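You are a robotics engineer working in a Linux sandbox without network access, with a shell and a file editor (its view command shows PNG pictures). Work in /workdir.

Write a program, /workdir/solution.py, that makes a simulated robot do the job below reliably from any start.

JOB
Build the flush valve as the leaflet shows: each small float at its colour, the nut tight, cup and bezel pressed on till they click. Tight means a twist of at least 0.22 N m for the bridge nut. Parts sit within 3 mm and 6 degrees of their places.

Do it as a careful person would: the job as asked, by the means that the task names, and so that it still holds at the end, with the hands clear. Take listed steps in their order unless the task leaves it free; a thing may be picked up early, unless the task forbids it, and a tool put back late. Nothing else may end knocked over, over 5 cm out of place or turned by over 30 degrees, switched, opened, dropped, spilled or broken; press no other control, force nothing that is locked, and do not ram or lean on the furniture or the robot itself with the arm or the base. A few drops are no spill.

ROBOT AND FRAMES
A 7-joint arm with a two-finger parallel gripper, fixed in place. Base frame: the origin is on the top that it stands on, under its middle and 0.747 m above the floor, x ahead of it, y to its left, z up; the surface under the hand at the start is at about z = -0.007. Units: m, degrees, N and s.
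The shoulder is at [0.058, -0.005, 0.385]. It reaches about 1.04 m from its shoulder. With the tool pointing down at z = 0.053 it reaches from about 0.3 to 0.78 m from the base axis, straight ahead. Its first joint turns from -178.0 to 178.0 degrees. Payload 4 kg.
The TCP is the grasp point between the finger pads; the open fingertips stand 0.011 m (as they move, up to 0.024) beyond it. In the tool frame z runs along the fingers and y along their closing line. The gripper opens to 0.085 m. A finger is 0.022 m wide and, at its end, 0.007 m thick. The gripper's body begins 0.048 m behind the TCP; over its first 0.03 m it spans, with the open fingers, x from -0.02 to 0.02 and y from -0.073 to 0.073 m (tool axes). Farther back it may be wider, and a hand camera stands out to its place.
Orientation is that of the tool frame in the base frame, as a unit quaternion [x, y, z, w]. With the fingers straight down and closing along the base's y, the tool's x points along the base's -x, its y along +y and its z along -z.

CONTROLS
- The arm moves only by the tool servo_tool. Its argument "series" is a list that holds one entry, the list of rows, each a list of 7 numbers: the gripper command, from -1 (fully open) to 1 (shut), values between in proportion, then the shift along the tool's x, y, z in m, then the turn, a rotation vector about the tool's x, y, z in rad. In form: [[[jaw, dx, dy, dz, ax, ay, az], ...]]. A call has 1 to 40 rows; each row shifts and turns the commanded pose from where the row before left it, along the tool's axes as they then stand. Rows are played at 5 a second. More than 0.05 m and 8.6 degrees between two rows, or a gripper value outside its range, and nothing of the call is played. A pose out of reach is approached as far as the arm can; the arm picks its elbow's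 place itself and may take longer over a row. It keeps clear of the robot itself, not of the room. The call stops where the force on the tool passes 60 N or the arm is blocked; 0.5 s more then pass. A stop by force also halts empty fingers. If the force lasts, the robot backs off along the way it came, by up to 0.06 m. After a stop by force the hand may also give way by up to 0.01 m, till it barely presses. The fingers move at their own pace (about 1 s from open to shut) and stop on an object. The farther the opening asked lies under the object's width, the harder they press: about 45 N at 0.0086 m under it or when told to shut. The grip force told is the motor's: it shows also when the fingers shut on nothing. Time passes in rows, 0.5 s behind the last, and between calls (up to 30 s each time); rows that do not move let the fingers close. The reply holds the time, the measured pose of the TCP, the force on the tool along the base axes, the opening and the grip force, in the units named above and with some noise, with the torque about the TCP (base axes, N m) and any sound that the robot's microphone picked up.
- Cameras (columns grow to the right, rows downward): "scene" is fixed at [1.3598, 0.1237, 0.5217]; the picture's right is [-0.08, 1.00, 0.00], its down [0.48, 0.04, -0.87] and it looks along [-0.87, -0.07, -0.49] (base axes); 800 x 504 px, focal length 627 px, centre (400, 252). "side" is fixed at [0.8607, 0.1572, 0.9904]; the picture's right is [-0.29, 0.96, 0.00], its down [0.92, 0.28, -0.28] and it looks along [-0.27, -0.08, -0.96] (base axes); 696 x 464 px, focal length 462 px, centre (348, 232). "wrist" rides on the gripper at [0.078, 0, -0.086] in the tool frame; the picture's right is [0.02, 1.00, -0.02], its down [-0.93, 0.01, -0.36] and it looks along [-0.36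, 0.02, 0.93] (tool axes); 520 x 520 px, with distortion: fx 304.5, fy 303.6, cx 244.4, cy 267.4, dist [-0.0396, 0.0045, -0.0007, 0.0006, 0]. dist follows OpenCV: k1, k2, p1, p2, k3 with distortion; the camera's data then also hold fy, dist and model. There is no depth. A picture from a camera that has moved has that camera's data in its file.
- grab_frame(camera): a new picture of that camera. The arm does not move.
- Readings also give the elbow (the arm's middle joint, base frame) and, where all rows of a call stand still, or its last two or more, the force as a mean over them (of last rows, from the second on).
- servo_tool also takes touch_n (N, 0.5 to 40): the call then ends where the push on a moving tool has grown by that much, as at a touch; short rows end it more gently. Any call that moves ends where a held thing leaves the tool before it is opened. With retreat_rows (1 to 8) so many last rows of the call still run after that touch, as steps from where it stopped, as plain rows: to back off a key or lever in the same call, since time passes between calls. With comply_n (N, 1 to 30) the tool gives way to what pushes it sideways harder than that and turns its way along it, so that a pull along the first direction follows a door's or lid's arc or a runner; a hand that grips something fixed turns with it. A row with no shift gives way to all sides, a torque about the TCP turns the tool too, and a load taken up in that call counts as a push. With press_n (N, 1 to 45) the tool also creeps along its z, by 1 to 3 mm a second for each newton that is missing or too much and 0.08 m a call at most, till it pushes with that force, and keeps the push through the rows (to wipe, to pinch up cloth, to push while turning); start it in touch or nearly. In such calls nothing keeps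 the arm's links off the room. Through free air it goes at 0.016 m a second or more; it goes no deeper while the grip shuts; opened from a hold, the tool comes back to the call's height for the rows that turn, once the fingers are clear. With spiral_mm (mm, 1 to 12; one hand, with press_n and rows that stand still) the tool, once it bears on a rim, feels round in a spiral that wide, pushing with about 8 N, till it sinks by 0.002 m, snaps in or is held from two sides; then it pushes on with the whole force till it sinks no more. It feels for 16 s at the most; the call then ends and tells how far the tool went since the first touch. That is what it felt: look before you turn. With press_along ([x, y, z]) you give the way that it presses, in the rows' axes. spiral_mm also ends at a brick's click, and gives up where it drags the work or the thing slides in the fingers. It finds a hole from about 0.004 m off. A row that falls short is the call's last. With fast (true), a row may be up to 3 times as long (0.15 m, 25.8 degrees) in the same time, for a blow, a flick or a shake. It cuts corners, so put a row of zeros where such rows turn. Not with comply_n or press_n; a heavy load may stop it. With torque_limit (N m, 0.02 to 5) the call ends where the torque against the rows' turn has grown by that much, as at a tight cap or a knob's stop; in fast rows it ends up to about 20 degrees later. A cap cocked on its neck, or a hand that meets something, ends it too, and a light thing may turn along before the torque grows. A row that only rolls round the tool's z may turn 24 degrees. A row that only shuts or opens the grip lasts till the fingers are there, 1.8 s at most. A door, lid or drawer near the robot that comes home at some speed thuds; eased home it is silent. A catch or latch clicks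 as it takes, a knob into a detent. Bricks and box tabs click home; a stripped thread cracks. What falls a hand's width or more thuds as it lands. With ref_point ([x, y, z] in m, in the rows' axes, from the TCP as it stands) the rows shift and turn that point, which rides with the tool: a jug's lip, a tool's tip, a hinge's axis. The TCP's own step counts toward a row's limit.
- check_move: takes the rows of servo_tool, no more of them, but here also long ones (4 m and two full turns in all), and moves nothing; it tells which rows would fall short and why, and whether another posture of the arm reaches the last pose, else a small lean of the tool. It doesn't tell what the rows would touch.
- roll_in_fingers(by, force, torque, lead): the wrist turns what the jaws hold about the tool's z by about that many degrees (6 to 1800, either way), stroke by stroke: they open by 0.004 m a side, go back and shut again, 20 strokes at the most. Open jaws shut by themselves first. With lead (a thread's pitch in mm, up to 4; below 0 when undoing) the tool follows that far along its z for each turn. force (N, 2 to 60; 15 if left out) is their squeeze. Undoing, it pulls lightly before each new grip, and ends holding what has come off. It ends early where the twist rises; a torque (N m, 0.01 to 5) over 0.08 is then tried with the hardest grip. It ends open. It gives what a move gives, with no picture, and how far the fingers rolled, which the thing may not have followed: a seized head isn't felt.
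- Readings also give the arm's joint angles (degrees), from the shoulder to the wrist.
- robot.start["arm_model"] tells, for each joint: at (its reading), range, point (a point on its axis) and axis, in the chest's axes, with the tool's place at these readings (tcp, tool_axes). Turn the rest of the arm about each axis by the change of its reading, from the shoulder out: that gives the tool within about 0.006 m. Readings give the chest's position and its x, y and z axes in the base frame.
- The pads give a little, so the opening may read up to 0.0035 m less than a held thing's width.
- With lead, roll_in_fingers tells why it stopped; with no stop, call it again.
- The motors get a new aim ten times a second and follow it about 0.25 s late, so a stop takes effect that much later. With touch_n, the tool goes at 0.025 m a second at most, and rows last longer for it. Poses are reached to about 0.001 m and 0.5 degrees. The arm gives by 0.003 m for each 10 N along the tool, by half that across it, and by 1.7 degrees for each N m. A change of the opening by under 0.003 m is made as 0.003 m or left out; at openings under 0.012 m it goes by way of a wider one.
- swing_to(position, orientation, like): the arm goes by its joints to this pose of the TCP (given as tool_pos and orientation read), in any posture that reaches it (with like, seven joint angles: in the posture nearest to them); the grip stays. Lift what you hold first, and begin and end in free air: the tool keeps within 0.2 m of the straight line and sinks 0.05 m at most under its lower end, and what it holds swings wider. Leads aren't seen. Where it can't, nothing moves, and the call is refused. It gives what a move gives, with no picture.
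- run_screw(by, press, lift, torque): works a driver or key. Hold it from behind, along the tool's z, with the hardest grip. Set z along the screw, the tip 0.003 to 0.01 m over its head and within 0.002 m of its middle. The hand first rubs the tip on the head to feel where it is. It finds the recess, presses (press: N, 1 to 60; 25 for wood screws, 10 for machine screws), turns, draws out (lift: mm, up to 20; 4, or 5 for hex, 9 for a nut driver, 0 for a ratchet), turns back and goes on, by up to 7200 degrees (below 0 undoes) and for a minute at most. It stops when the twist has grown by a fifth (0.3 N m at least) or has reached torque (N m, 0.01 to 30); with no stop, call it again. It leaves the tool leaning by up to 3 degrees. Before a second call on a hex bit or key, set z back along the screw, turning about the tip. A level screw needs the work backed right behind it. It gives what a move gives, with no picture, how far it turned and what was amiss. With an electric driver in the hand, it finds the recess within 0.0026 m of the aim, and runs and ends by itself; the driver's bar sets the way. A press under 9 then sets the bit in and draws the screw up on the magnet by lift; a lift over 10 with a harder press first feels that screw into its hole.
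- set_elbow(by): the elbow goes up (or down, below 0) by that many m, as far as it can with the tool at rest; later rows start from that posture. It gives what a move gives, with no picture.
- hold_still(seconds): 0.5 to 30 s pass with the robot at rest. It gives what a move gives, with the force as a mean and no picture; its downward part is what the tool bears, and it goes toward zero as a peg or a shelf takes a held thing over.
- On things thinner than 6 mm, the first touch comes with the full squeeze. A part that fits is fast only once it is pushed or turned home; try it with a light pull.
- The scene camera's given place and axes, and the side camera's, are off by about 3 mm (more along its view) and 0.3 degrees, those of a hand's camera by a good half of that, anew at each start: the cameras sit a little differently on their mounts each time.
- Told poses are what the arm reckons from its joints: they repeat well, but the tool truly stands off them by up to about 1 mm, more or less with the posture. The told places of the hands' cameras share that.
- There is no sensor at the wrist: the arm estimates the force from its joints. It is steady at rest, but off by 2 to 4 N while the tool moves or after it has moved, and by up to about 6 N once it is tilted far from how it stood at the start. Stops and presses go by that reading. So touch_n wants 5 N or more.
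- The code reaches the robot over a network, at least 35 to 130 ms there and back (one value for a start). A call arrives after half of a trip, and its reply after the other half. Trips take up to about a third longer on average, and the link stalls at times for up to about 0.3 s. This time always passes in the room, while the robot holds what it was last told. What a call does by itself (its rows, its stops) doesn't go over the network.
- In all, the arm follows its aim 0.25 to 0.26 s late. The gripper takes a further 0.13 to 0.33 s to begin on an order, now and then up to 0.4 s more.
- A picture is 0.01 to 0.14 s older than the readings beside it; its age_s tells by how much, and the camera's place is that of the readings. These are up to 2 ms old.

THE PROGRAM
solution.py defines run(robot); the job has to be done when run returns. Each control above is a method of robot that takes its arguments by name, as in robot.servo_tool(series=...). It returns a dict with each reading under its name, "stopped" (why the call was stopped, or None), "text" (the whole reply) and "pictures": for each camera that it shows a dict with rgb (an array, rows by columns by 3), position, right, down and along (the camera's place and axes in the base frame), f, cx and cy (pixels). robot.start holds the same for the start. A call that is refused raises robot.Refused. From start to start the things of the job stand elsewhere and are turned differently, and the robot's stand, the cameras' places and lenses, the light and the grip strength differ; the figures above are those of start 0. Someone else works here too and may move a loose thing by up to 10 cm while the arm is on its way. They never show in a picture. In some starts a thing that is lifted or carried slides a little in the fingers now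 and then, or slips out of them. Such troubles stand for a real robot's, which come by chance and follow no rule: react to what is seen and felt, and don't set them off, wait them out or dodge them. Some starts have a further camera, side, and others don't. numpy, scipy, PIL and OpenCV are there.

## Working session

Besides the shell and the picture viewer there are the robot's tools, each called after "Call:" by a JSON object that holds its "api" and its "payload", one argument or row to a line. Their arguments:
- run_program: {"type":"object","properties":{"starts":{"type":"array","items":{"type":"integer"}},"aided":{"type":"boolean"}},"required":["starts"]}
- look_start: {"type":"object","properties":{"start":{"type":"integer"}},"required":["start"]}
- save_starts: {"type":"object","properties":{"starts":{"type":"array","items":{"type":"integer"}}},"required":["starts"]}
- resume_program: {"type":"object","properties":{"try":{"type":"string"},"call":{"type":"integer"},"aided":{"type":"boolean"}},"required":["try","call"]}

Start 0 reads:
time_s: 0.0
tool_pos: [0.4633, -0.2842, 0.3323]
orientation: [0.0, 1.0, 0.0, 0.0]
force: [0.0, 0.0, 0.0]
moment: [0.0, 0.0, 0.0]
gripper_width: 0.0853
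finger_force: 0.0
joint angles: [-22.8, 28.9, 19.9, 83.3, -10.1, 69.6, -136.0]
elbow: [0.2471, -0.0852, 0.752]
chest position: [0.0, -0.0002, 0.3847]
chest axes: [[1.0, 0.0, 0.0], [0.0, 1.0, 0.0], [0.0, 0.0, 1.0]]
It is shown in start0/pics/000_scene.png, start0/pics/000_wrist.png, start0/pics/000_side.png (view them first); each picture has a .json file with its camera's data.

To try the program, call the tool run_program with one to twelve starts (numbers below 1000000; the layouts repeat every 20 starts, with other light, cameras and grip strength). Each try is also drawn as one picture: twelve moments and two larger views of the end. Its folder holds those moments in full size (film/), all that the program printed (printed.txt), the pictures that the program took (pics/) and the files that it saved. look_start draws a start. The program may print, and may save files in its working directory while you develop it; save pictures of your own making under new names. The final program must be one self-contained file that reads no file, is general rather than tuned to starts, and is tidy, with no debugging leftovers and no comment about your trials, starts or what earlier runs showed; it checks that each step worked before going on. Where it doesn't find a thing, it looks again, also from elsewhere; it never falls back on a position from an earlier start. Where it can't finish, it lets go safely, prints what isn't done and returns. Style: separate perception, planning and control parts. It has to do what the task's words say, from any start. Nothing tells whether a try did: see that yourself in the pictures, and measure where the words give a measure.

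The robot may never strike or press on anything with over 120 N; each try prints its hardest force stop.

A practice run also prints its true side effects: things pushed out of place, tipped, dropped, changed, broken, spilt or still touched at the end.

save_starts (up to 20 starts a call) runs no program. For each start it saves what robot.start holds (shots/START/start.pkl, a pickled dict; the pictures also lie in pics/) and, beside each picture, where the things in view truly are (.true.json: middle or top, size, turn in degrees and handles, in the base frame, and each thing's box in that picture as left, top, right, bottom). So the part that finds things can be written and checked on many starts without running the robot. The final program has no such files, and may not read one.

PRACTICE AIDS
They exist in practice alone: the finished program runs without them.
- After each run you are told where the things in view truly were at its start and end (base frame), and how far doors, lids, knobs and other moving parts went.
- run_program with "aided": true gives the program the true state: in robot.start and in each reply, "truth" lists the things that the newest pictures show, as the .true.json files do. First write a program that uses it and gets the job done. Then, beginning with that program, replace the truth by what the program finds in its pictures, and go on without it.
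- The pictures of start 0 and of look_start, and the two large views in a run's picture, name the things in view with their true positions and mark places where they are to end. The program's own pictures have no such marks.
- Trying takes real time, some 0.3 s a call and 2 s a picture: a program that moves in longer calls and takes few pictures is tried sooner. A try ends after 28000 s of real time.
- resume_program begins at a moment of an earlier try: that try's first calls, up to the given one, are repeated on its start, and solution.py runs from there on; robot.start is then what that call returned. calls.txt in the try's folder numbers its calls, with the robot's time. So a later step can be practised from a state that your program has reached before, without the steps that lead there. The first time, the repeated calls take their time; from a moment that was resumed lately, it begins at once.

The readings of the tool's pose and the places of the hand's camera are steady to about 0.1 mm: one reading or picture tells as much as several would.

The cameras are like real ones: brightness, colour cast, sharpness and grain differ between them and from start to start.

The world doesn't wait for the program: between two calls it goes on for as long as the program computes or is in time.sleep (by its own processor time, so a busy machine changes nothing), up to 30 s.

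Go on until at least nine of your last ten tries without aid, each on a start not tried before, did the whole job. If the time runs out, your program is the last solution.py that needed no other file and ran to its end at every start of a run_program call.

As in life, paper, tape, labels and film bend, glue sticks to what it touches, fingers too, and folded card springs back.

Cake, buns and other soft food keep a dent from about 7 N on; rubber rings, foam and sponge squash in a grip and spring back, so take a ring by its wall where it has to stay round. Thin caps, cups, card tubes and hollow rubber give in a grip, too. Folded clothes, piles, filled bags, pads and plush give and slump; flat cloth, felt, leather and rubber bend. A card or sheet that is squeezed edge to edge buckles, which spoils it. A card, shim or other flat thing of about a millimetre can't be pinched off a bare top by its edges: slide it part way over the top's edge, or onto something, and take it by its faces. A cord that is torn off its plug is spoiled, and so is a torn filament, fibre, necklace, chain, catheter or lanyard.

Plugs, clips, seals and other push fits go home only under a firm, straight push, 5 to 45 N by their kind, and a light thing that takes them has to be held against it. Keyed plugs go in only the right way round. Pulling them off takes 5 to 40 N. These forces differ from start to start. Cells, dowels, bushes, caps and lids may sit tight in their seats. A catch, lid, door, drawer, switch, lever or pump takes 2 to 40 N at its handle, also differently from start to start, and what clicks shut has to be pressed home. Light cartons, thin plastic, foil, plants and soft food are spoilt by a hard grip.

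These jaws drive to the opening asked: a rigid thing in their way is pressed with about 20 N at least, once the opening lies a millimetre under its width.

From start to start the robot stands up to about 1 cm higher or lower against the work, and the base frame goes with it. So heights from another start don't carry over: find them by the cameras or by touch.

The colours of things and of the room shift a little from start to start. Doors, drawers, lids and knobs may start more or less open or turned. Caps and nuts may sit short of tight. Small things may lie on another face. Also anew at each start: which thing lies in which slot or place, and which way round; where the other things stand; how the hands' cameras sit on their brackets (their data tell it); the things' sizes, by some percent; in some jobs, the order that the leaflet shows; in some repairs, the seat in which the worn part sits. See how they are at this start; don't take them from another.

```bash
cd /workdir; ls -laR . | head -50; cat start0/pics/*.json; nproc; free -g; python3 -c "import cv2, scipy, numpy; print(cv2.__version__, scipy.__version__, numpy.__version__)"; python3 --version; pip list 2>/dev/null
```

```text
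.:
total 16
drwxr-xr-x  4 agent agent 4096 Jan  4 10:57 .
drwxr-xr-x 22 root  root  4096 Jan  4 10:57 ..
drwxr-xr-x  2 agent agent 4096 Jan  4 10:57 pics
drwxr-xr-x  3 agent agent 4096 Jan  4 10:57 start0

./pics:
total 8
drwxr-xr-x 2 agent agent 4096 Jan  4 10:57 .
drwxr-xr-x 4 agent agent 4096 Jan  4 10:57 ..

./start0:
total 12
drwxr-xr-x 3 agent agent 4096 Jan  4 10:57 .
drwxr-xr-x 4 agent agent 4096 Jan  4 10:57 ..
drwxr-xr-x 2 agent agent 4096 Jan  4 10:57 pics

./start0/pics:
total 1620
drwxr-xr-x 2 agent agent   4096 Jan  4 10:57 .
drwxr-xr-x 3 agent agent   4096 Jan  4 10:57 ..
-rw-r--r-- 1 agent agent    196 Jan  1  1970 000_scene.json
-rw-r--r-- 1 agent agent 711992 Jan  1  1970 000_scene.png
-rw-r--r-- 1 agent agent    197 Jan  1  1970 000_side.json
-rw-r--r-- 1 agent agent 494591 Jan  1  1970 000_side.png
-rw-r--r-- 1 agent agent    276 Jan  1  1970 000_wrist.json
-rw-r--r-- 1 agent agent 427957 Jan  1  1970 000_wrist.png
{"position": [1.3598, 0.1237, 0.5217], "right": [-0.0815, 0.9967, 0.0], "down": [0.4844, 0.0396, -0.874], "along": [-0.8711, -0.0712, -0.486], "f": 626.8, "cx": 400.0, "cy": 252.0, "age_s": 0.035}{"position": [0.8607, 0.1572, 0.9904], "right": [-0.2881, 0.9576, 0.0], "down": [0.9187, 0.2764, -0.282], "along": [-0.2701, -0.0813, -0.9594], "f": 461.9, "cx": 348.0, "cy": 232.0, "age_s": 0.047}{"position": [0.3862, -0.2835, 0.4175], "right": [-0.0197, 0.9997, 0.018], "down": [0.9321, 0.0119, 0.3621], "along": [0.3617, 0.0239, -0.932], "f": 304.5, "cx": 244.4, "cy": 267.4, "fy": 303.6, "dist": [-0.0396, 0.0045, -0.0007, 0.0006, 0], "model": "radial", "age_s": 0.029}2
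               total        used        free      shared  buff/cache   available
Mem:               3           0           3           0           0           3
Swap:              0           0           0
4.12.0 1.16.1 2.3.5
Python 3.13.15
```

View /workdir/start0/pics/000_scene.png

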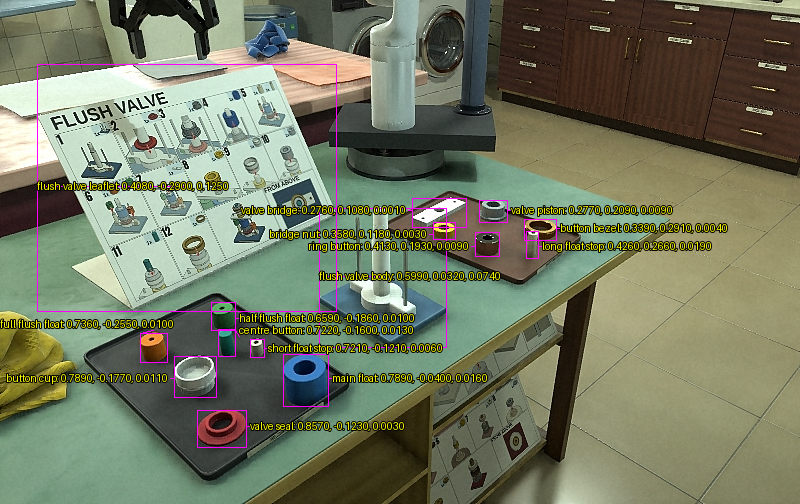

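View /workdir/start0/pics/000_wrist.png

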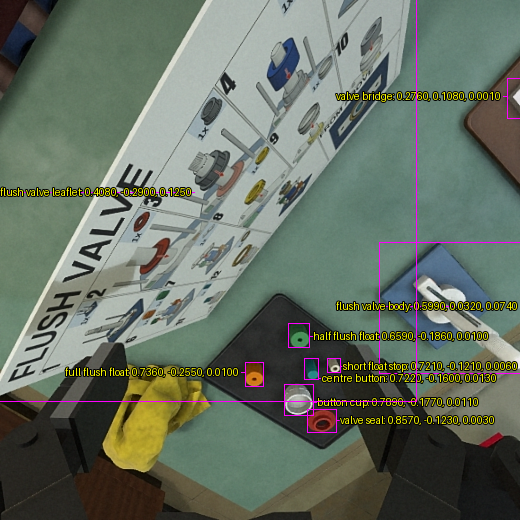

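View /workdir/start0/pics/000_side.png

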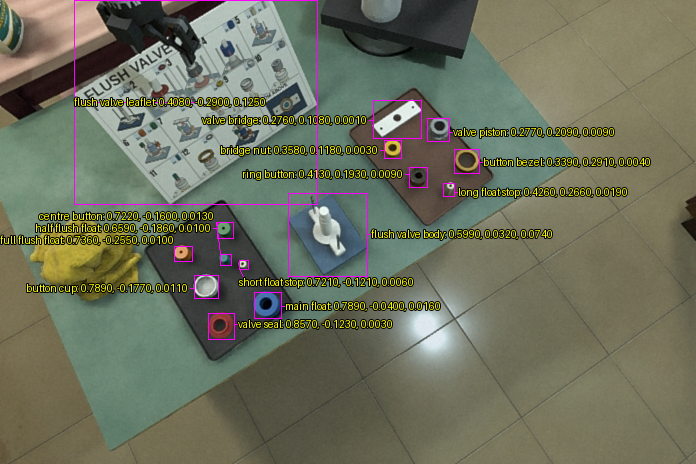

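Call:
{"api": "save_starts", "payload": {
  "starts": [0,1,2,3,4,5,6,7,8,9,10,11,12,13,14,15,16,17,18,19]
}}

```text
shots/0: start.pkl, pics/000_scene.true.json, pics/000_wrist.true.json, pics/000_side.true.json
shots/1: start.pkl, pics/000_scene.true.json, pics/000_wrist.true.json, pics/000_side.true.json
shots/2: start.pkl, pics/000_scene.true.json, pics/000_wrist.true.json, pics/000_side.true.json
shots/3: start.pkl, pics/000_scene.true.json, pics/000_wrist.true.json, pics/000_side.true.json
shots/4: start.pkl, pics/000_scene.true.json, pics/000_wrist.true.json, pics/000_side.true.json
shots/5: start.pkl, pics/000_scene.true.json, pics/000_wrist.true.json, pics/000_side.true.json
shots/6: start.pkl, pics/000_scene.true.json, pics/000_wrist.true.json, pics/000_side.true.json
shots/7: start.pkl, pics/000_scene.true.json, pics/000_wrist.true.json, pics/000_side.true.json
shots/8: start.pkl, pics/000_scene.true.json, pics/000_wrist.true.json, pics/000_side.true.json
shots/9: start.pkl, pics/000_scene.true.json, pics/000_wrist.true.json, pics/000_side.true.json
shots/10: start.pkl, pics/000_scene.true.json, pics/000_wrist.true.json, pics/000_side.true.json
shots/11: start.pkl, pics/000_scene.true.json, pics/000_wrist.true.json, pics/000_side.true.json
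shots/12: start.pkl, pics/000_scene.true.json, pics/000_wrist.true.json, pics/000_side.true.json
shots/13: start.pkl, pics/000_scene.true.json, pics/000_wrist.true.json, pics/000_side.true.json
shots/14: start.pkl, pics/000_scene.true.json, pics/000_wrist.true.json, pics/000_side.true.json
shots/15: start.pkl, pics/000_scene.true.json, pics/000_wrist.true.json, pics/000_side.true.json
shots/16: start.pkl, pics/000_scene.true.json, pics/000_wrist.true.json, pics/000_side.true.json
shots/17: start.pkl, pics/000_scene.true.json, pics/000_wrist.true.json, pics/000_side.true.json
shots/18: start.pkl, pics/000_scene.true.json, pics/000_wrist.true.json, pics/000_side.true.json
shots/19: start.pkl, pics/000_scene.true.json, pics/000_wrist.true.json, pics/000_side.true.json
```

```bash
cd /workdir; ls -R shots/0; cat shots/0/pics/000_scene.true.json; echo; python3 -c "
import pickle
d=pickle.load(open('shots/0/start.pkl','rb'))
for k,v in d.items():
    if k!='pictures': print(k,v)
for k,v in d['pictures'].items(): print(k,{a:b for a,b in v.items() if a!='rgb'})
"
```

```text
shots/0:
pics
start.pkl

shots/0/pics:
000_scene.json
000_scene.png
000_scene.true.json
000_side.json
000_side.png
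000_side.true.json
000_wrist.json
000_wrist.png
000_wrist.true.json
{"time_s": 0.0, "things": [{"name": "flush valve body", "centre": [0.599, 0.032, 0.074], "size": [0.155, 0.116, 0.163], "yaw": -130.0, "tilt": 0, "foot_top_z": [-0.007, 0.155], "box": [319, 208, 446, 347]}, {"name": "valve seal", "centre": [0.857, -0.123, 0.003], "size": [0.054, 0.054, 0.013], "yaw": 142.0, "tilt": 0, "foot_top_z": [-0.004, 0.009], "box": [197, 410, 246, 447]}, {"name": "valve piston", "centre": [0.277, 0.209, 0.009], "size": [0.052, 0.052, 0.025], "yaw": -69.0, "tilt": 0, "foot_top_z": [-0.004, 0.022], "box": [479, 200, 507, 222]}, {"name": "main float", "centre": [0.789, -0.04, 0.016], "size": [0.05, 0.05, 0.039], "yaw": 149.0, "tilt": 0, "foot_top_z": [-0.004, 0.035], "box": [283, 354, 328, 406]}, {"name": "long float stop", "centre": [0.426, 0.266, 0.019], "size": [0.016, 0.016, 0.045], "yaw": 138.0, "tilt": 0, "foot_top_z": [-0.004, 0.041], "box": [526, 231, 538, 258]}, {"name": "half flush float", "centre": [0.659, -0.186, 0.01], "size": [0.029, 0.029, 0.027], "yaw": -45.0, "tilt": 0, "foot_top_z": [-0.004, 0.024], "box": [211, 302, 235, 330]}, {"name": "short float stop", "centre": [0.721, -0.121, 0.006], "size": [0.016, 0.016, 0.019], "yaw": 167.0, "tilt": 0, "foot_top_z": [-0.004, 0.016], "box": [250, 339, 264, 357]}, {"name": "full flush float", "centre": [0.736, -0.255, 0.01], "size": [0.029, 0.029, 0.027], "yaw": 147.0, "tilt": 0, "foot_top_z": [-0.004, 0.024], "box": [140, 333, 167, 362]}, {"name": "valve bridge", "centre": [0.276, 0.108, 0.001], "size": [0.12, 0.037, 0.009], "yaw": -37.0, "tilt": 0, "foot_top_z": [-0.004, 0.005], "box": [412, 198, 466, 227]}, {"name": "ring button", "centre": [0.413, 0.193, 0.009], "size": [0.039, 0.039, 0.025], "yaw": 120.0, "tilt": 0, "foot_top_z":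 [-0.004, 0.022], "box": [475, 232, 499, 256]}, {"name": "centre button", "centre": [0.722, -0.16, 0.013], "size": [0.017, 0.017, 0.033], "yaw": -21.0, "tilt": 0, "foot_top_z": [-0.004, 0.029], "box": [218, 329, 235, 356]}, {"name": "bridge nut", "centre": [0.358, 0.118, 0.003], "size": [0.039, 0.039, 0.014], "yaw": -59.0, "tilt": 0, "foot_top_z": [-0.004, 0.01], "box": [433, 222, 455, 239]}, {"name": "button cup", "centre": [0.789, -0.177, 0.011], "size": [0.047, 0.047, 0.029], "yaw": 69.0, "tilt": 0, "foot_top_z": [-0.004, 0.026], "box": [174, 356, 216, 397]}, {"name": "button bezel", "centre": [0.339, 0.291, 0.004], "size": [0.055, 0.055, 0.015], "yaw": -25.0, "tilt": 0, "foot_top_z": [-0.004, 0.011], "box": [524, 219, 556, 240]}, {"name": "flush valve leaflet", "centre": [0.408, -0.29, 0.125], "size": [0.42, 0.193, 0.265], "yaw": 145.0, "tilt": 0, "foot_top_z": [-0.007, 0.258], "box": [37, 64, 336, 311]}]}
stopped None
text time_s: 0.0
tool_pos: [0.4633, -0.2842, 0.3323]
orientation: [0.0, 1.0, 0.0, 0.0]
force: [0.0, 0.0, 0.0]
moment: [0.0, 0.0, 0.0]
gripper_width: 0.0853
finger_force: 0.0
joint angles: [-22.8, 28.9, 19.9, 83.3, -10.1, 69.6, -136.0]
elbow: [0.2471, -0.0852, 0.752]
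chest position: [0.0, -0.0002, 0.3847]
chest axes: [[1.0, 0.0, 0.0], [0.0, 1.0, 0.0], [0.0, 0.0, 1.0]]
time_s 0.0
tool_pos [0.4633, -0.2842, 0.3323]
orientation [0.0, 1.0, 0.0, 0.0]
force [0.0, 0.0, 0.0]
moment [0.0, 0.0, 0.0]
gripper_width 0.0853
finger_force 0.0
joint angles [-22.8, 28.9, 19.9, 83.3, -10.1, 69.6, -136.0]
elbow [0.2471, -0.0852, 0.752]
chest position [0.0, -0.0002, 0.3847]
chest axes [[1.0, 0.0, 0.0], [0.0, 1.0, 0.0], [0.0, 0.0, 1.0]]
arm_model {'at': [-22.79, 28.86, 19.91, 83.28, -10.11, 69.6, -136.02], 'range': [[-175.0, 175.0], [-126.0, 126.0], [-175.0, 175.0], [2.0, 145.0], [-175.0, 175.0], [-117.0, 117.0], [-175.0, 175.0]], 'point': [[0.06, 0.0, -0.1283], [0.0579, -0.005, 0.0], [0.1491, -0.0502, 0.1843], [0.2467, -0.0847, 0.3675], [0.3915, -0.2155, 0.2939], [0.4631, -0.2843, 0.257], [0.4633, -0.2842, 0.0895]], 'axis': [[0.0, 0.0, 1.0], [0.3874, 0.9219, 0.0], [-0.445, 0.187, -0.8758], [0.6392, 0.7512, -0.1644], [-0.675, 0.6505, 0.3482], [0.694, 0.72, 0.0002], [-0.0004, 0.0001, 1.0]], 'slides': [False, False, False, False, False, False, False], 'tcp': [0.4634, -0.2842, -0.0525], 'tool_axes': [[-1.0, -0.0006, -0.0004], [-0.0006, 1.0, -0.0001], [0.0004, -0.0001, -1.0]]}
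scene {'position': array([1.3598, 0.1237, 0.5217]), 'right': array([-0.0815,  0.9967,  0.    ]), 'down': array([ 0.4844,  0.0396, -0.874 ]), 'along': array([-0.8711, -0.0712, -0.486 ]), 'f': 626.8, 'cx': 400.0, 'cy': 252.0, 'age_s': 0.035}
wrist {'position': array([ 0.3862, -0.2835,  0.4175]), 'right': array([-0.0197,  0.9997,  0.018 ]), 'down': array([0.9321, 0.0119, 0.3621]), 'along': array([ 0.3617,  0.0239, -0.932 ]), 'f': 304.5, 'cx': 244.4, 'cy': 267.4, 'fy': 303.6, 'dist': array([-0.0396,  0.0045, -0.0007,  0.0006,  0.    ]), 'model': 'radial', 'age_s': 0.029}
side {'position': array([0.8607, 0.1572, 0.9904]), 'right': array([-0.2881,  0.9576,  0.    ]), 'down': array([ 0.9187,  0.2764, -0.282 ]), 'along': array([-0.2701, -0.0813, -0.9594]), 'f': 461.9, 'cx': 348.0, 'cy': 232.0, 'age_s': 0.047}
```

```bash
cd /workdir; mkdir -p v; python3 -c "
from PIL import Image
im=Image.open('shots/0/pics/000_scene.png').crop((30,55,345,320)); im.resize((1260,1060),Image.LANCZOS).save('v/a.png')
"
```

```text
(no output)
```

View /workdir/v/a.png

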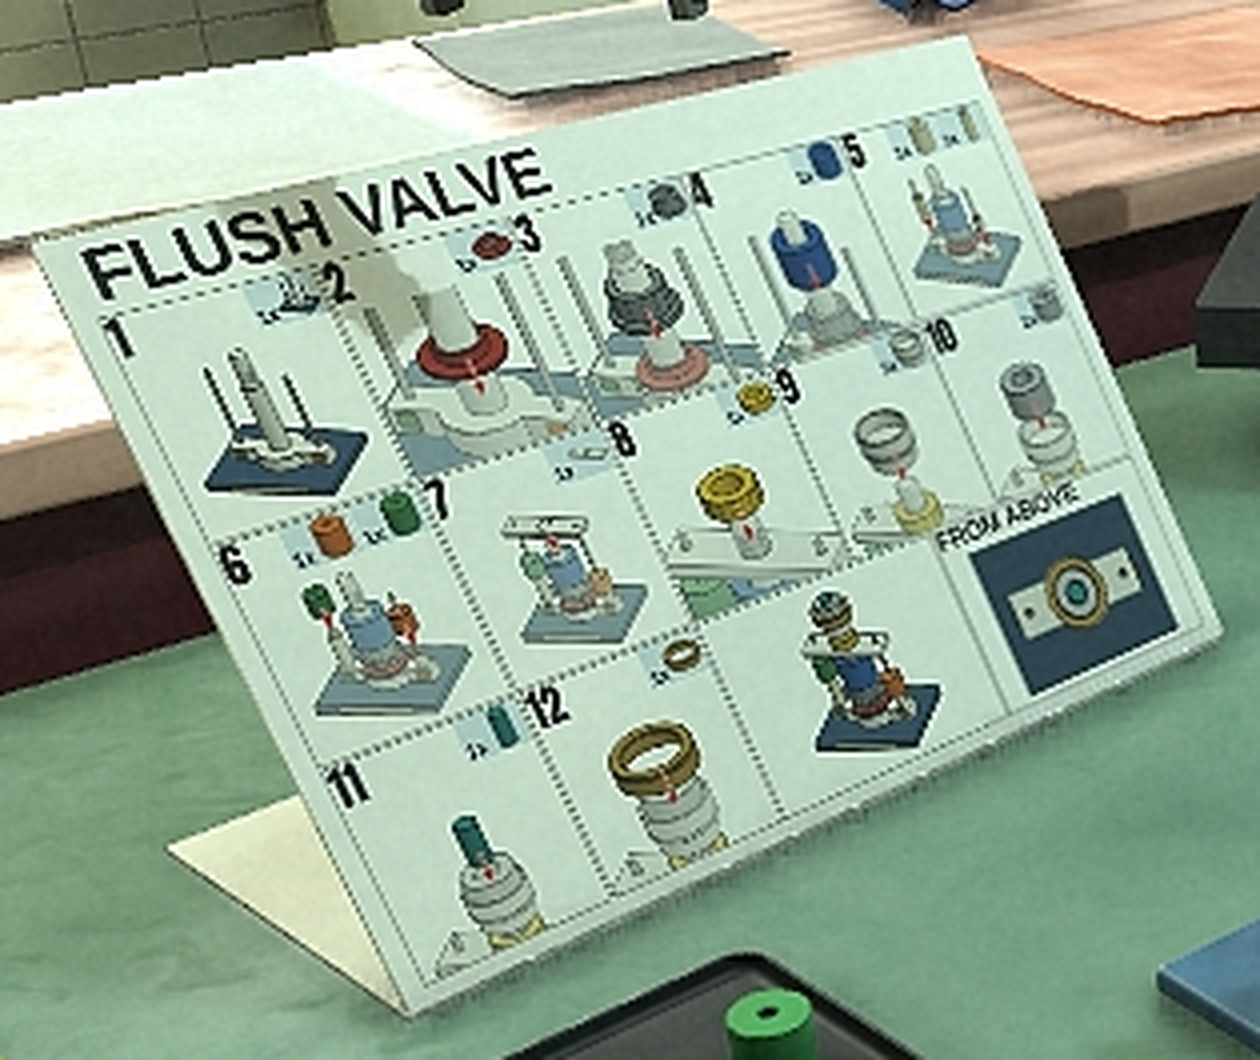

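```bash
cd /workdir; python3 -c "
from PIL import Image
for k in range(4):
    W=Image.new('RGB',(1600,1512))
    for i in range(6):
        s=k*6+i
        if s<20: W.paste(Image.open(f'shots/{s}/pics/000_scene.png').resize((800,504)),((i%2)*800,(i//2)*504))
    W.save(f'v/sc{k}.png')
import json,pickle,numpy as np
np.set_printoptions(precision=3,suppress=True,linewidth=200)
for s in range(20):
    d=pickle.load(open(f'shots/{s}/start.pkl','rb'))
    T={}
    for c in d['pictures']:
        for t in json.load(open(f'shots/{s}/pics/000_{c}.true.json'))['things']: T[t['name']]=t
    print(s,d['tool_pos'],d['orientation'],len(T),[(c,p['rgb'].shape[:2],p['f'],p['position']) for c,p in d['pictures'].items()])
    for n in ['flush valve body','flush valve leaflet']: print('   ',n,T[n]['centre'],T[n]['size'],T[n]['yaw'],T[n]['foot_top_z'])
"
```

```text
0 [0.4633, -0.2842, 0.3323] [0.0, 1.0, 0.0, 0.0] 15 [('scene', (504, 800), 626.8, array([1.36 , 0.124, 0.522])), ('wrist', (520, 520), 304.5, array([ 0.386, -0.283,  0.417])), ('side', (464, 696), 461.9, array([0.861, 0.157, 0.99 ]))]
    flush valve body [0.599, 0.032, 0.074] [0.155, 0.116, 0.163] -130.0 [-0.007, 0.155]
    flush valve leaflet [0.408, -0.29, 0.125] [0.42, 0.193, 0.265] 145.0 [-0.007, 0.258]
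1 [0.5273, -0.1315, 0.3077] [0.0, 1.0, 0.0, 0.0] 16 [('scene', (504, 800), 609.4, array([ 1.328, -0.462,  0.359])), ('wrist', (520, 520), 331.1, array([ 0.454, -0.133,  0.389])), ('side', (464, 696), 637.4, array([0.791, 0.089, 1.007]))]
    flush valve body [0.519, -0.114, 0.077] [0.149, 0.112, 0.156] -86.0 [-0.001, 0.155]
    flush valve leaflet [0.372, -0.338, 0.131] [0.42, 0.193, 0.265] 122.0 [-0.001, 0.264]
2 [0.5422, 0.0402, 0.3012] [0.0, 1.0, 0.001, 0.001] 16 [('scene', (504, 800), 660.7, array([0.213, 0.892, 0.389])), ('wrist', (520, 520), 315.5, array([0.467, 0.046, 0.386])), ('side', (464, 696), 563.8, array([0.689, 0.282, 1.028]))]
    flush valve body [0.524, 0.109, 0.086] [0.167, 0.125, 0.175] 11.0 [-0.002, 0.173]
    flush valve leaflet [0.325, -0.126, 0.131] [0.42, 0.193, 0.265] 140.0 [-0.002, 0.263]
3 [0.5209, 0.1513, 0.3573] [0.0, 1.0, 0.0, -0.001] 16 [('scene', (504, 800), 692.4, array([1.476, 0.729, 0.635])), ('wrist', (520, 520), 372.0, array([0.442, 0.15 , 0.439])), ('side', (464, 696), 607.8, array([0.322, 0.254, 1.066]))]
    flush valve body [0.4, 0.458, 0.085] [0.163, 0.122, 0.171] 97.0 [-0.001, 0.17]
    flush valve leaflet [0.4, 0.159, 0.132] [0.42, 0.193, 0.265] 177.0 [-0.001, 0.264]
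4 [0.4505, 0.2445, 0.2895] [0.0, 1.0, 0.0, 0.0] 15 [('scene', (504, 800), 589.4, array([ 1.286, -0.17 ,  0.462])), ('wrist', (520, 520), 354.5, array([0.375, 0.246, 0.369])), ('side', (464, 696), 569.7, array([0.439, 0.013, 1.027]))]
    flush valve body [0.504, 0.08, 0.08] [0.157, 0.118, 0.165] 78.0 [-0.002, 0.163]Traceback (most recent call last):
  File "<string>", line 17, in <module>
    for n in ['flush valve body','flush valve leaflet']: print('   ',n,T[n]['centre'],T[n]['size'],T[n]['yaw'],T[n]['foot_top_z'])
                                                                       ~^^^
KeyError: 'flush valve leaflet'
```

View /workdir/v/sc0.png

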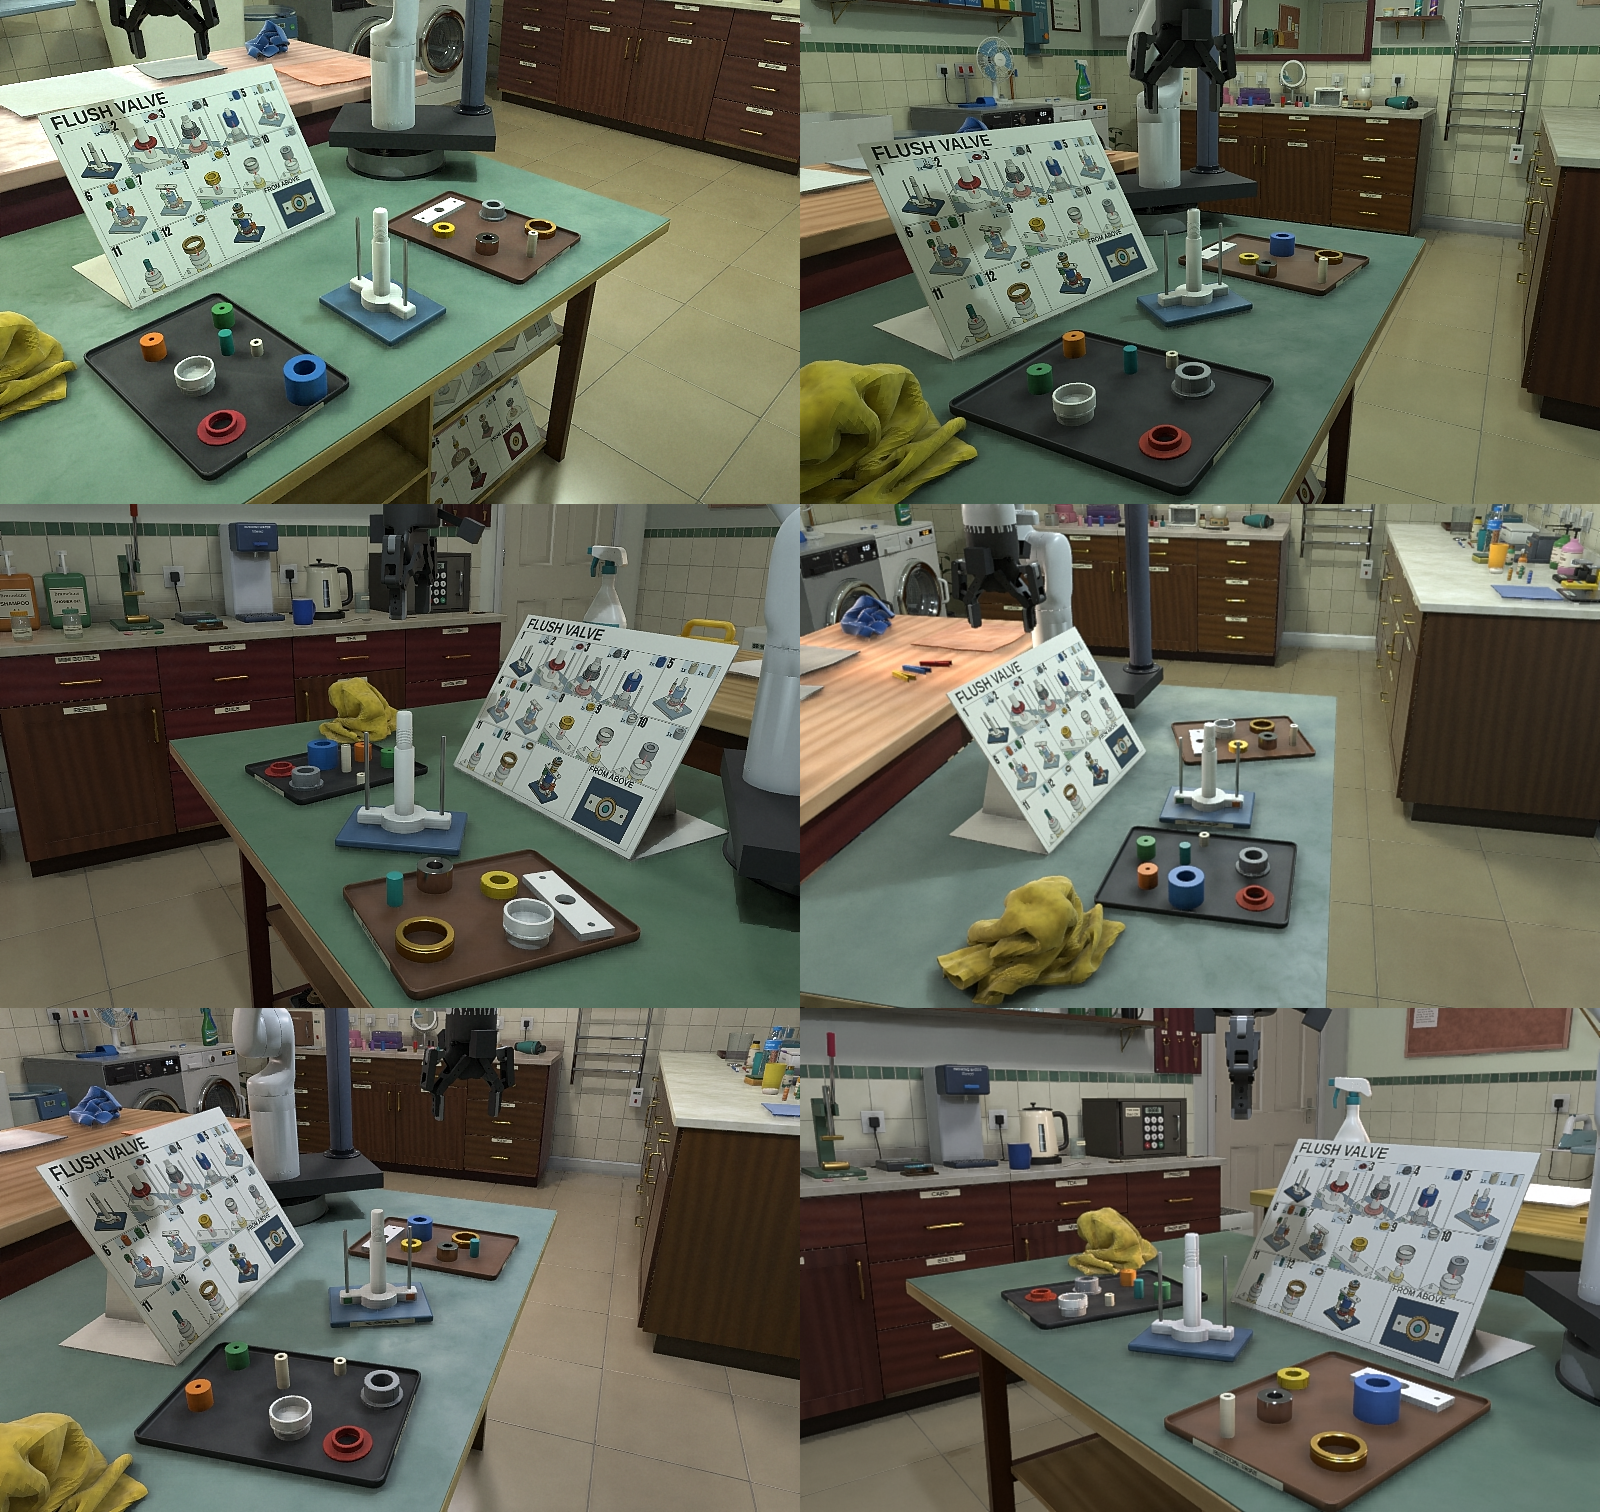

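View /workdir/v/sc1.png

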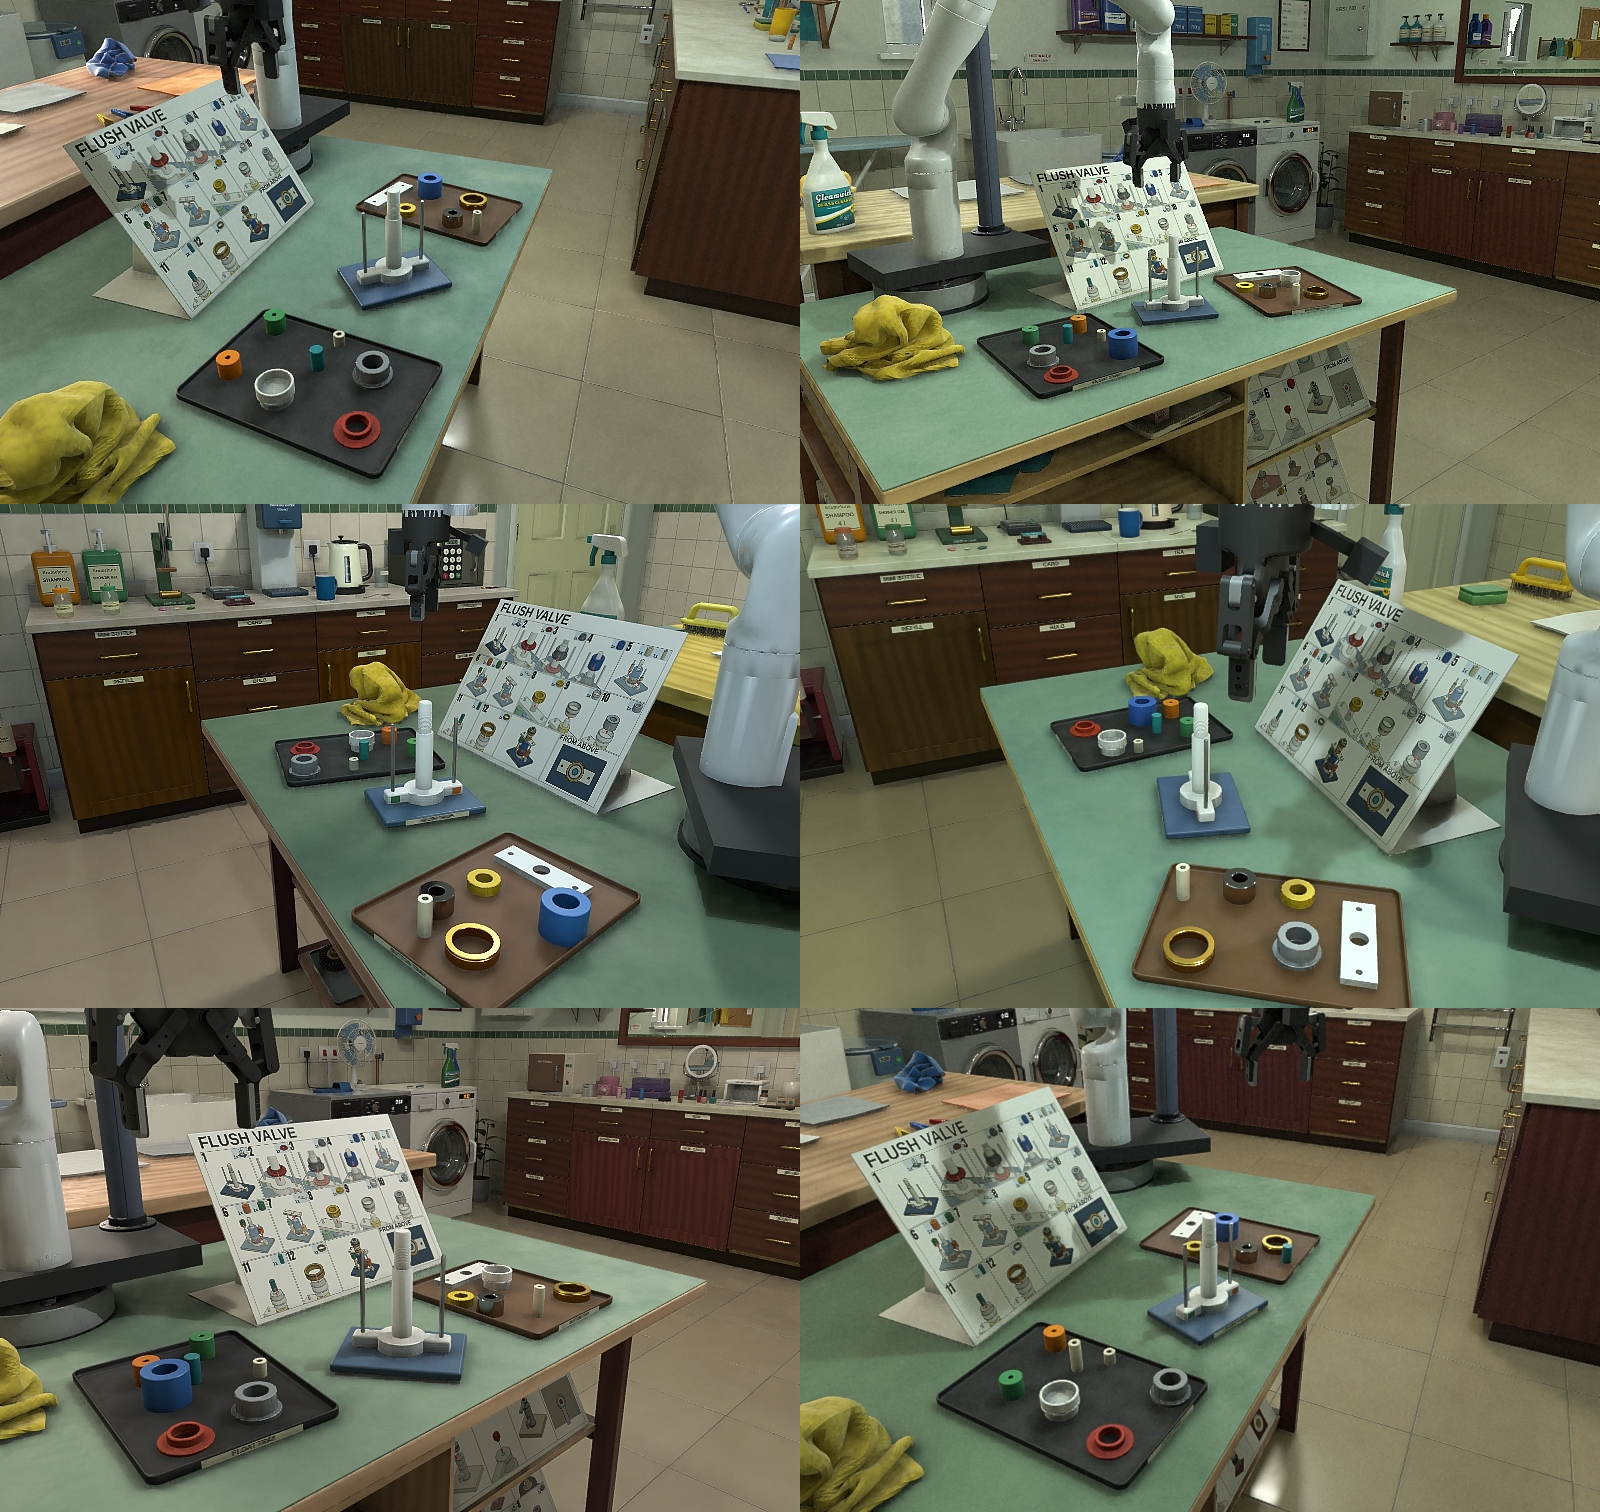

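```bash
cd /workdir; cat > tl.py <<'E'
import json,pickle,numpy as np
np.set_printoptions(precision=4,suppress=True,linewidth=200)
def load(s):
    d=pickle.load(open(f'shots/{s}/start.pkl','rb'))
    T={}
    for c in d['pictures']:
        for t in json.load(open(f'shots/{s}/pics/000_{c}.true.json'))['things']: T[t['name']]=t
    return d,T
E
python3 -c "
from tl import *
from collections import defaultdict
S=defaultdict(list)
for s in range(20):
    d,T=load(s)
    print(s,d['tool_pos'],len(T),[(c,p['rgb'].shape[:2],p['f'],p['position'].round(2).tolist()) for c,p in d['pictures'].items()])
    for n in ['flush valve body','flush valve leaflet']:
        if n in T: print('   ',n,T[n]['centre'],T[n]['size'],T[n]['yaw'],T[n]['foot_top_z'])
    print('    r range',[round(f(np.hypot(*t['centre'][:2]) for n,t in T.items() if 'leaf' not in n and 'dust' not in n and 'cloth' not in n and 'rag' not in n),3) for f in (min,max)])
    for n,t in T.items(): S[n].append(t['size']+[t['tilt'],t['foot_top_z'][0]-T['flush valve body']['foot_top_z'][0]]+list(np.array(t['size'])/T['flush valve body']['size'][2]*0.163))
for n in S:
    a=np.array(S[n]); print(n,len(a),'\n',a.min(0),'\n',a.max(0),'\n',a.mean(0),a.std(0)[5:])
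"
```

```text
0 [0.4633, -0.2842, 0.3323] 15 [('scene', (504, 800), 626.8, [1.36, 0.12, 0.52]), ('wrist', (520, 520), 304.5, [0.39, -0.28, 0.42]), ('side', (464, 696), 461.9, [0.86, 0.16, 0.99])]
    flush valve body [0.599, 0.032, 0.074] [0.155, 0.116, 0.163] -130.0 [-0.007, 0.155]
    flush valve leaflet [0.408, -0.29, 0.125] [0.42, 0.193, 0.265] 145.0 [-0.007, 0.258]
    r range [np.float64(0.296), np.float64(0.866)]
1 [0.5273, -0.1315, 0.3077] 16 [('scene', (504, 800), 609.4, [1.33, -0.46, 0.36]), ('wrist', (520, 520), 331.1, [0.45, -0.13, 0.39]), ('side', (464, 696), 637.4, [0.79, 0.09, 1.01])]
    flush valve body [0.519, -0.114, 0.077] [0.149, 0.112, 0.156] -86.0 [-0.001, 0.155]
    flush valve leaflet [0.372, -0.338, 0.131] [0.42, 0.193, 0.265] 122.0 [-0.001, 0.264]
    r range [np.float64(0.293), np.float64(0.887)]
2 [0.5422, 0.0402, 0.3012] 16 [('scene', (504, 800), 660.7, [0.21, 0.89, 0.39]), ('wrist', (520, 520), 315.5, [0.47, 0.05, 0.39]), ('side', (464, 696), 563.8, [0.69, 0.28, 1.03])]
    flush valve body [0.524, 0.109, 0.086] [0.167, 0.125, 0.175] 11.0 [-0.002, 0.173]
    flush valve leaflet [0.325, -0.126, 0.131] [0.42, 0.193, 0.265] 140.0 [-0.002, 0.263]
    r range [np.float64(0.366), np.float64(0.816)]
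3 [0.5209, 0.1513, 0.3573] 16 [('scene', (504, 800), 692.4, [1.48, 0.73, 0.64]), ('wrist', (520, 520), 372.0, [0.44, 0.15, 0.44]), ('side', (464, 696), 607.8, [0.32, 0.25, 1.07])]
    flush valve body [0.4, 0.458, 0.085] [0.163, 0.122, 0.171] 97.0 [-0.001, 0.17]
    flush valve leaflet [0.4, 0.159, 0.132] [0.42, 0.193, 0.265] 177.0 [-0.001, 0.264]
    r range [np.float64(0.392), np.float64(0.875)]
4 [0.4505, 0.2445, 0.2895] 15 [('scene', (504, 800), 589.4, [1.29, -0.17, 0.46]), ('wrist', (520, 520), 354.5, [0.37, 0.25, 0.37]), ('side', (464, 696), 569.7, [0.44, 0.01, 1.03])]
    flush valve body [0.504, 0.08, 0.08] [0.157, 0.118, 0.165] 78.0 [-0.002, 0.163]
    r range [np.float64(0.307), np.float64(0.796)]
5 [0.4969, -0.0166, 0.3153] 16 [('scene', (504, 800), 692.4, [0.48, 0.8, 0.32]), ('wrist', (520, 520), 291.2, [0.42, -0.02, 0.4]), ('side', (464, 696), 637.4, [0.82, 0.22, 1.36])]
    flush valve body [0.564, -0.108, 0.072] [0.148, 0.111, 0.155] -13.0 [-0.005, 0.15]
    flush valve leaflet [0.309, -0.221, 0.127] [0.42, 0.193, 0.265] 132.0 [-0.005, 0.26]
    r range [np.float64(0.315), np.float64(0.895)]
6 [0.3053, -0.3894, 0.323] 16 [('scene', (504, 800), 571.9, [0.84, -1.06, 0.54]), ('wrist', (520, 520), 284.4, [0.22, -0.39, 0.41]), ('side', (464, 696), 495.6, [0.69, -0.44, 1.04])]
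    flush valve body [0.503, -0.335, 0.075] [0.162, 0.122, 0.17] -131.0 [-0.01, 0.16]
    flush valve leaflet [0.153, -0.363, 0.123] [0.42, 0.193, 0.265] 95.0 [-0.01, 0.256]
    r range [np.float64(0.363), np.float64(0.885)]
7 [0.3362, 0.3385, 0.25] 16 [('scene', (504, 800), 692.4, [1.4, -0.52, 0.47]), ('wrist', (520, 520), 352.6, [0.26, 0.34, 0.34]), ('side', (464, 696), 637.4, [0.84, 0.32, 1.02])]
    flush valve body [0.41, 0.316, 0.072] [0.152, 0.114, 0.159] -116.0 [-0.007, 0.152]
    flush valve leaflet [0.175, 0.385, 0.125] [0.42, 0.193, 0.265] 92.0 [-0.007, 0.258]
    r range [np.float64(0.361), np.float64(0.808)]
8 [0.5256, -0.1386, 0.2741] 16 [('scene', (504, 800), 612.6, [0.27, 0.84, 0.43]), ('wrist', (520, 520), 286.2, [0.45, -0.14, 0.36]), ('side', (464, 696), 523.8, [0.8, 0.09, 0.99])]
    flush valve body [0.488, -0.003, 0.075] [0.162, 0.122, 0.17] -145.0 [-0.01, 0.16]
    flush valve leaflet [0.32, -0.251, 0.123] [0.42, 0.193, 0.265] 138.0 [-0.01, 0.255]
    r range [np.float64(0.331), np.float64(0.775)]
9 [0.3686, 0.2997, 0.3277] 15 [('scene', (504, 800), 672.9, [0.2, 0.83, 0.54]), ('wrist', (520, 520), 341.0, [0.29, 0.3, 0.41]), ('side', (464, 696), 542.2, [0.66, 0.33, 1.04])]
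    flush valve body [0.531, 0.042, 0.077] [0.161, 0.12, 0.169] 120.0 [-0.007, 0.161]
    r range [np.float64(0.354), np.float64(0.833)]
10 [0.5429, 0.0338, 0.3373] 15 [('scene', (504, 800), 692.4, [1.09, -0.21, 0.4]), ('wrist', (520, 520), 313.5, [0.46, 0.03, 0.42]), ('side', (464, 696), 572.7, [0.73, 0.5, 1.01])]
    flush valve body [0.454, 0.333, 0.086] [0.165, 0.124, 0.173] -139.0 [-0.001, 0.173]
    r range [np.float64(0.319), np.float64(0.828)]
11 [0.4708, 0.1981, 0.3087] 15 [('scene', (504, 800), 616.5, [1.37, -0.27, 0.52]), ('wrist', (520, 520), 303.7, [0.39, 0.19, 0.39]), ('side', (464, 696), 603.8, [0.78, 0.2, 1.01])]
    flush valve body [0.628, 0.019, 0.076] [0.154, 0.116, 0.162] 115.0 [-0.005, 0.157]
    r range [np.float64(0.354), np.float64(0.87)]
12 [0.4977, 0.2184, 0.2615] 16 [('scene', (504, 800), 622.3, [1.39, -0.16, 0.39]), ('wrist', (520, 520), 336.0, [0.42, 0.22, 0.34]), ('side', (464, 696), 551.3, [0.54, -0.13, 1.03])]
    flush valve body [0.562, -0.006, 0.076] [0.15, 0.113, 0.158] 42.0 [-0.002, 0.155]
    flush valve leaflet [0.351, -0.167, 0.13] [0.42, 0.193, 0.265] 139.0 [-0.002, 0.263]
    r range [np.float64(0.353), np.float64(0.858)]
13 [0.343, -0.421, 0.2911] 16 [('scene', (504, 800), 658.5, [0.42, 0.78, 0.38]), ('wrist', (520, 520), 357.3, [0.27, -0.42, 0.37]), ('side', (464, 696), 477.1, [0.72, -0.15, 1.06])]
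    flush valve body [0.539, -0.044, 0.08] [0.164, 0.123, 0.172] 84.0 [-0.006, 0.166]
    flush valve leaflet [0.274, -0.254, 0.126] [0.42, 0.193, 0.265] 119.0 [-0.006, 0.259]
    r range [np.float64(0.313), np.float64(0.866)]Traceback (most recent call last):
  File "<string>", line 11, in <module>
    for n,t in T.items(): S[n].append(t['size']+[t['tilt'],t['foot_top_z'][0]-T['flush valve body']['foot_top_z'][0]]+list(np.array(t['size'])/T['flush valve body']['size'][2]*0.163))
                                      ~^^^^^^^^
KeyError: 'size'
```

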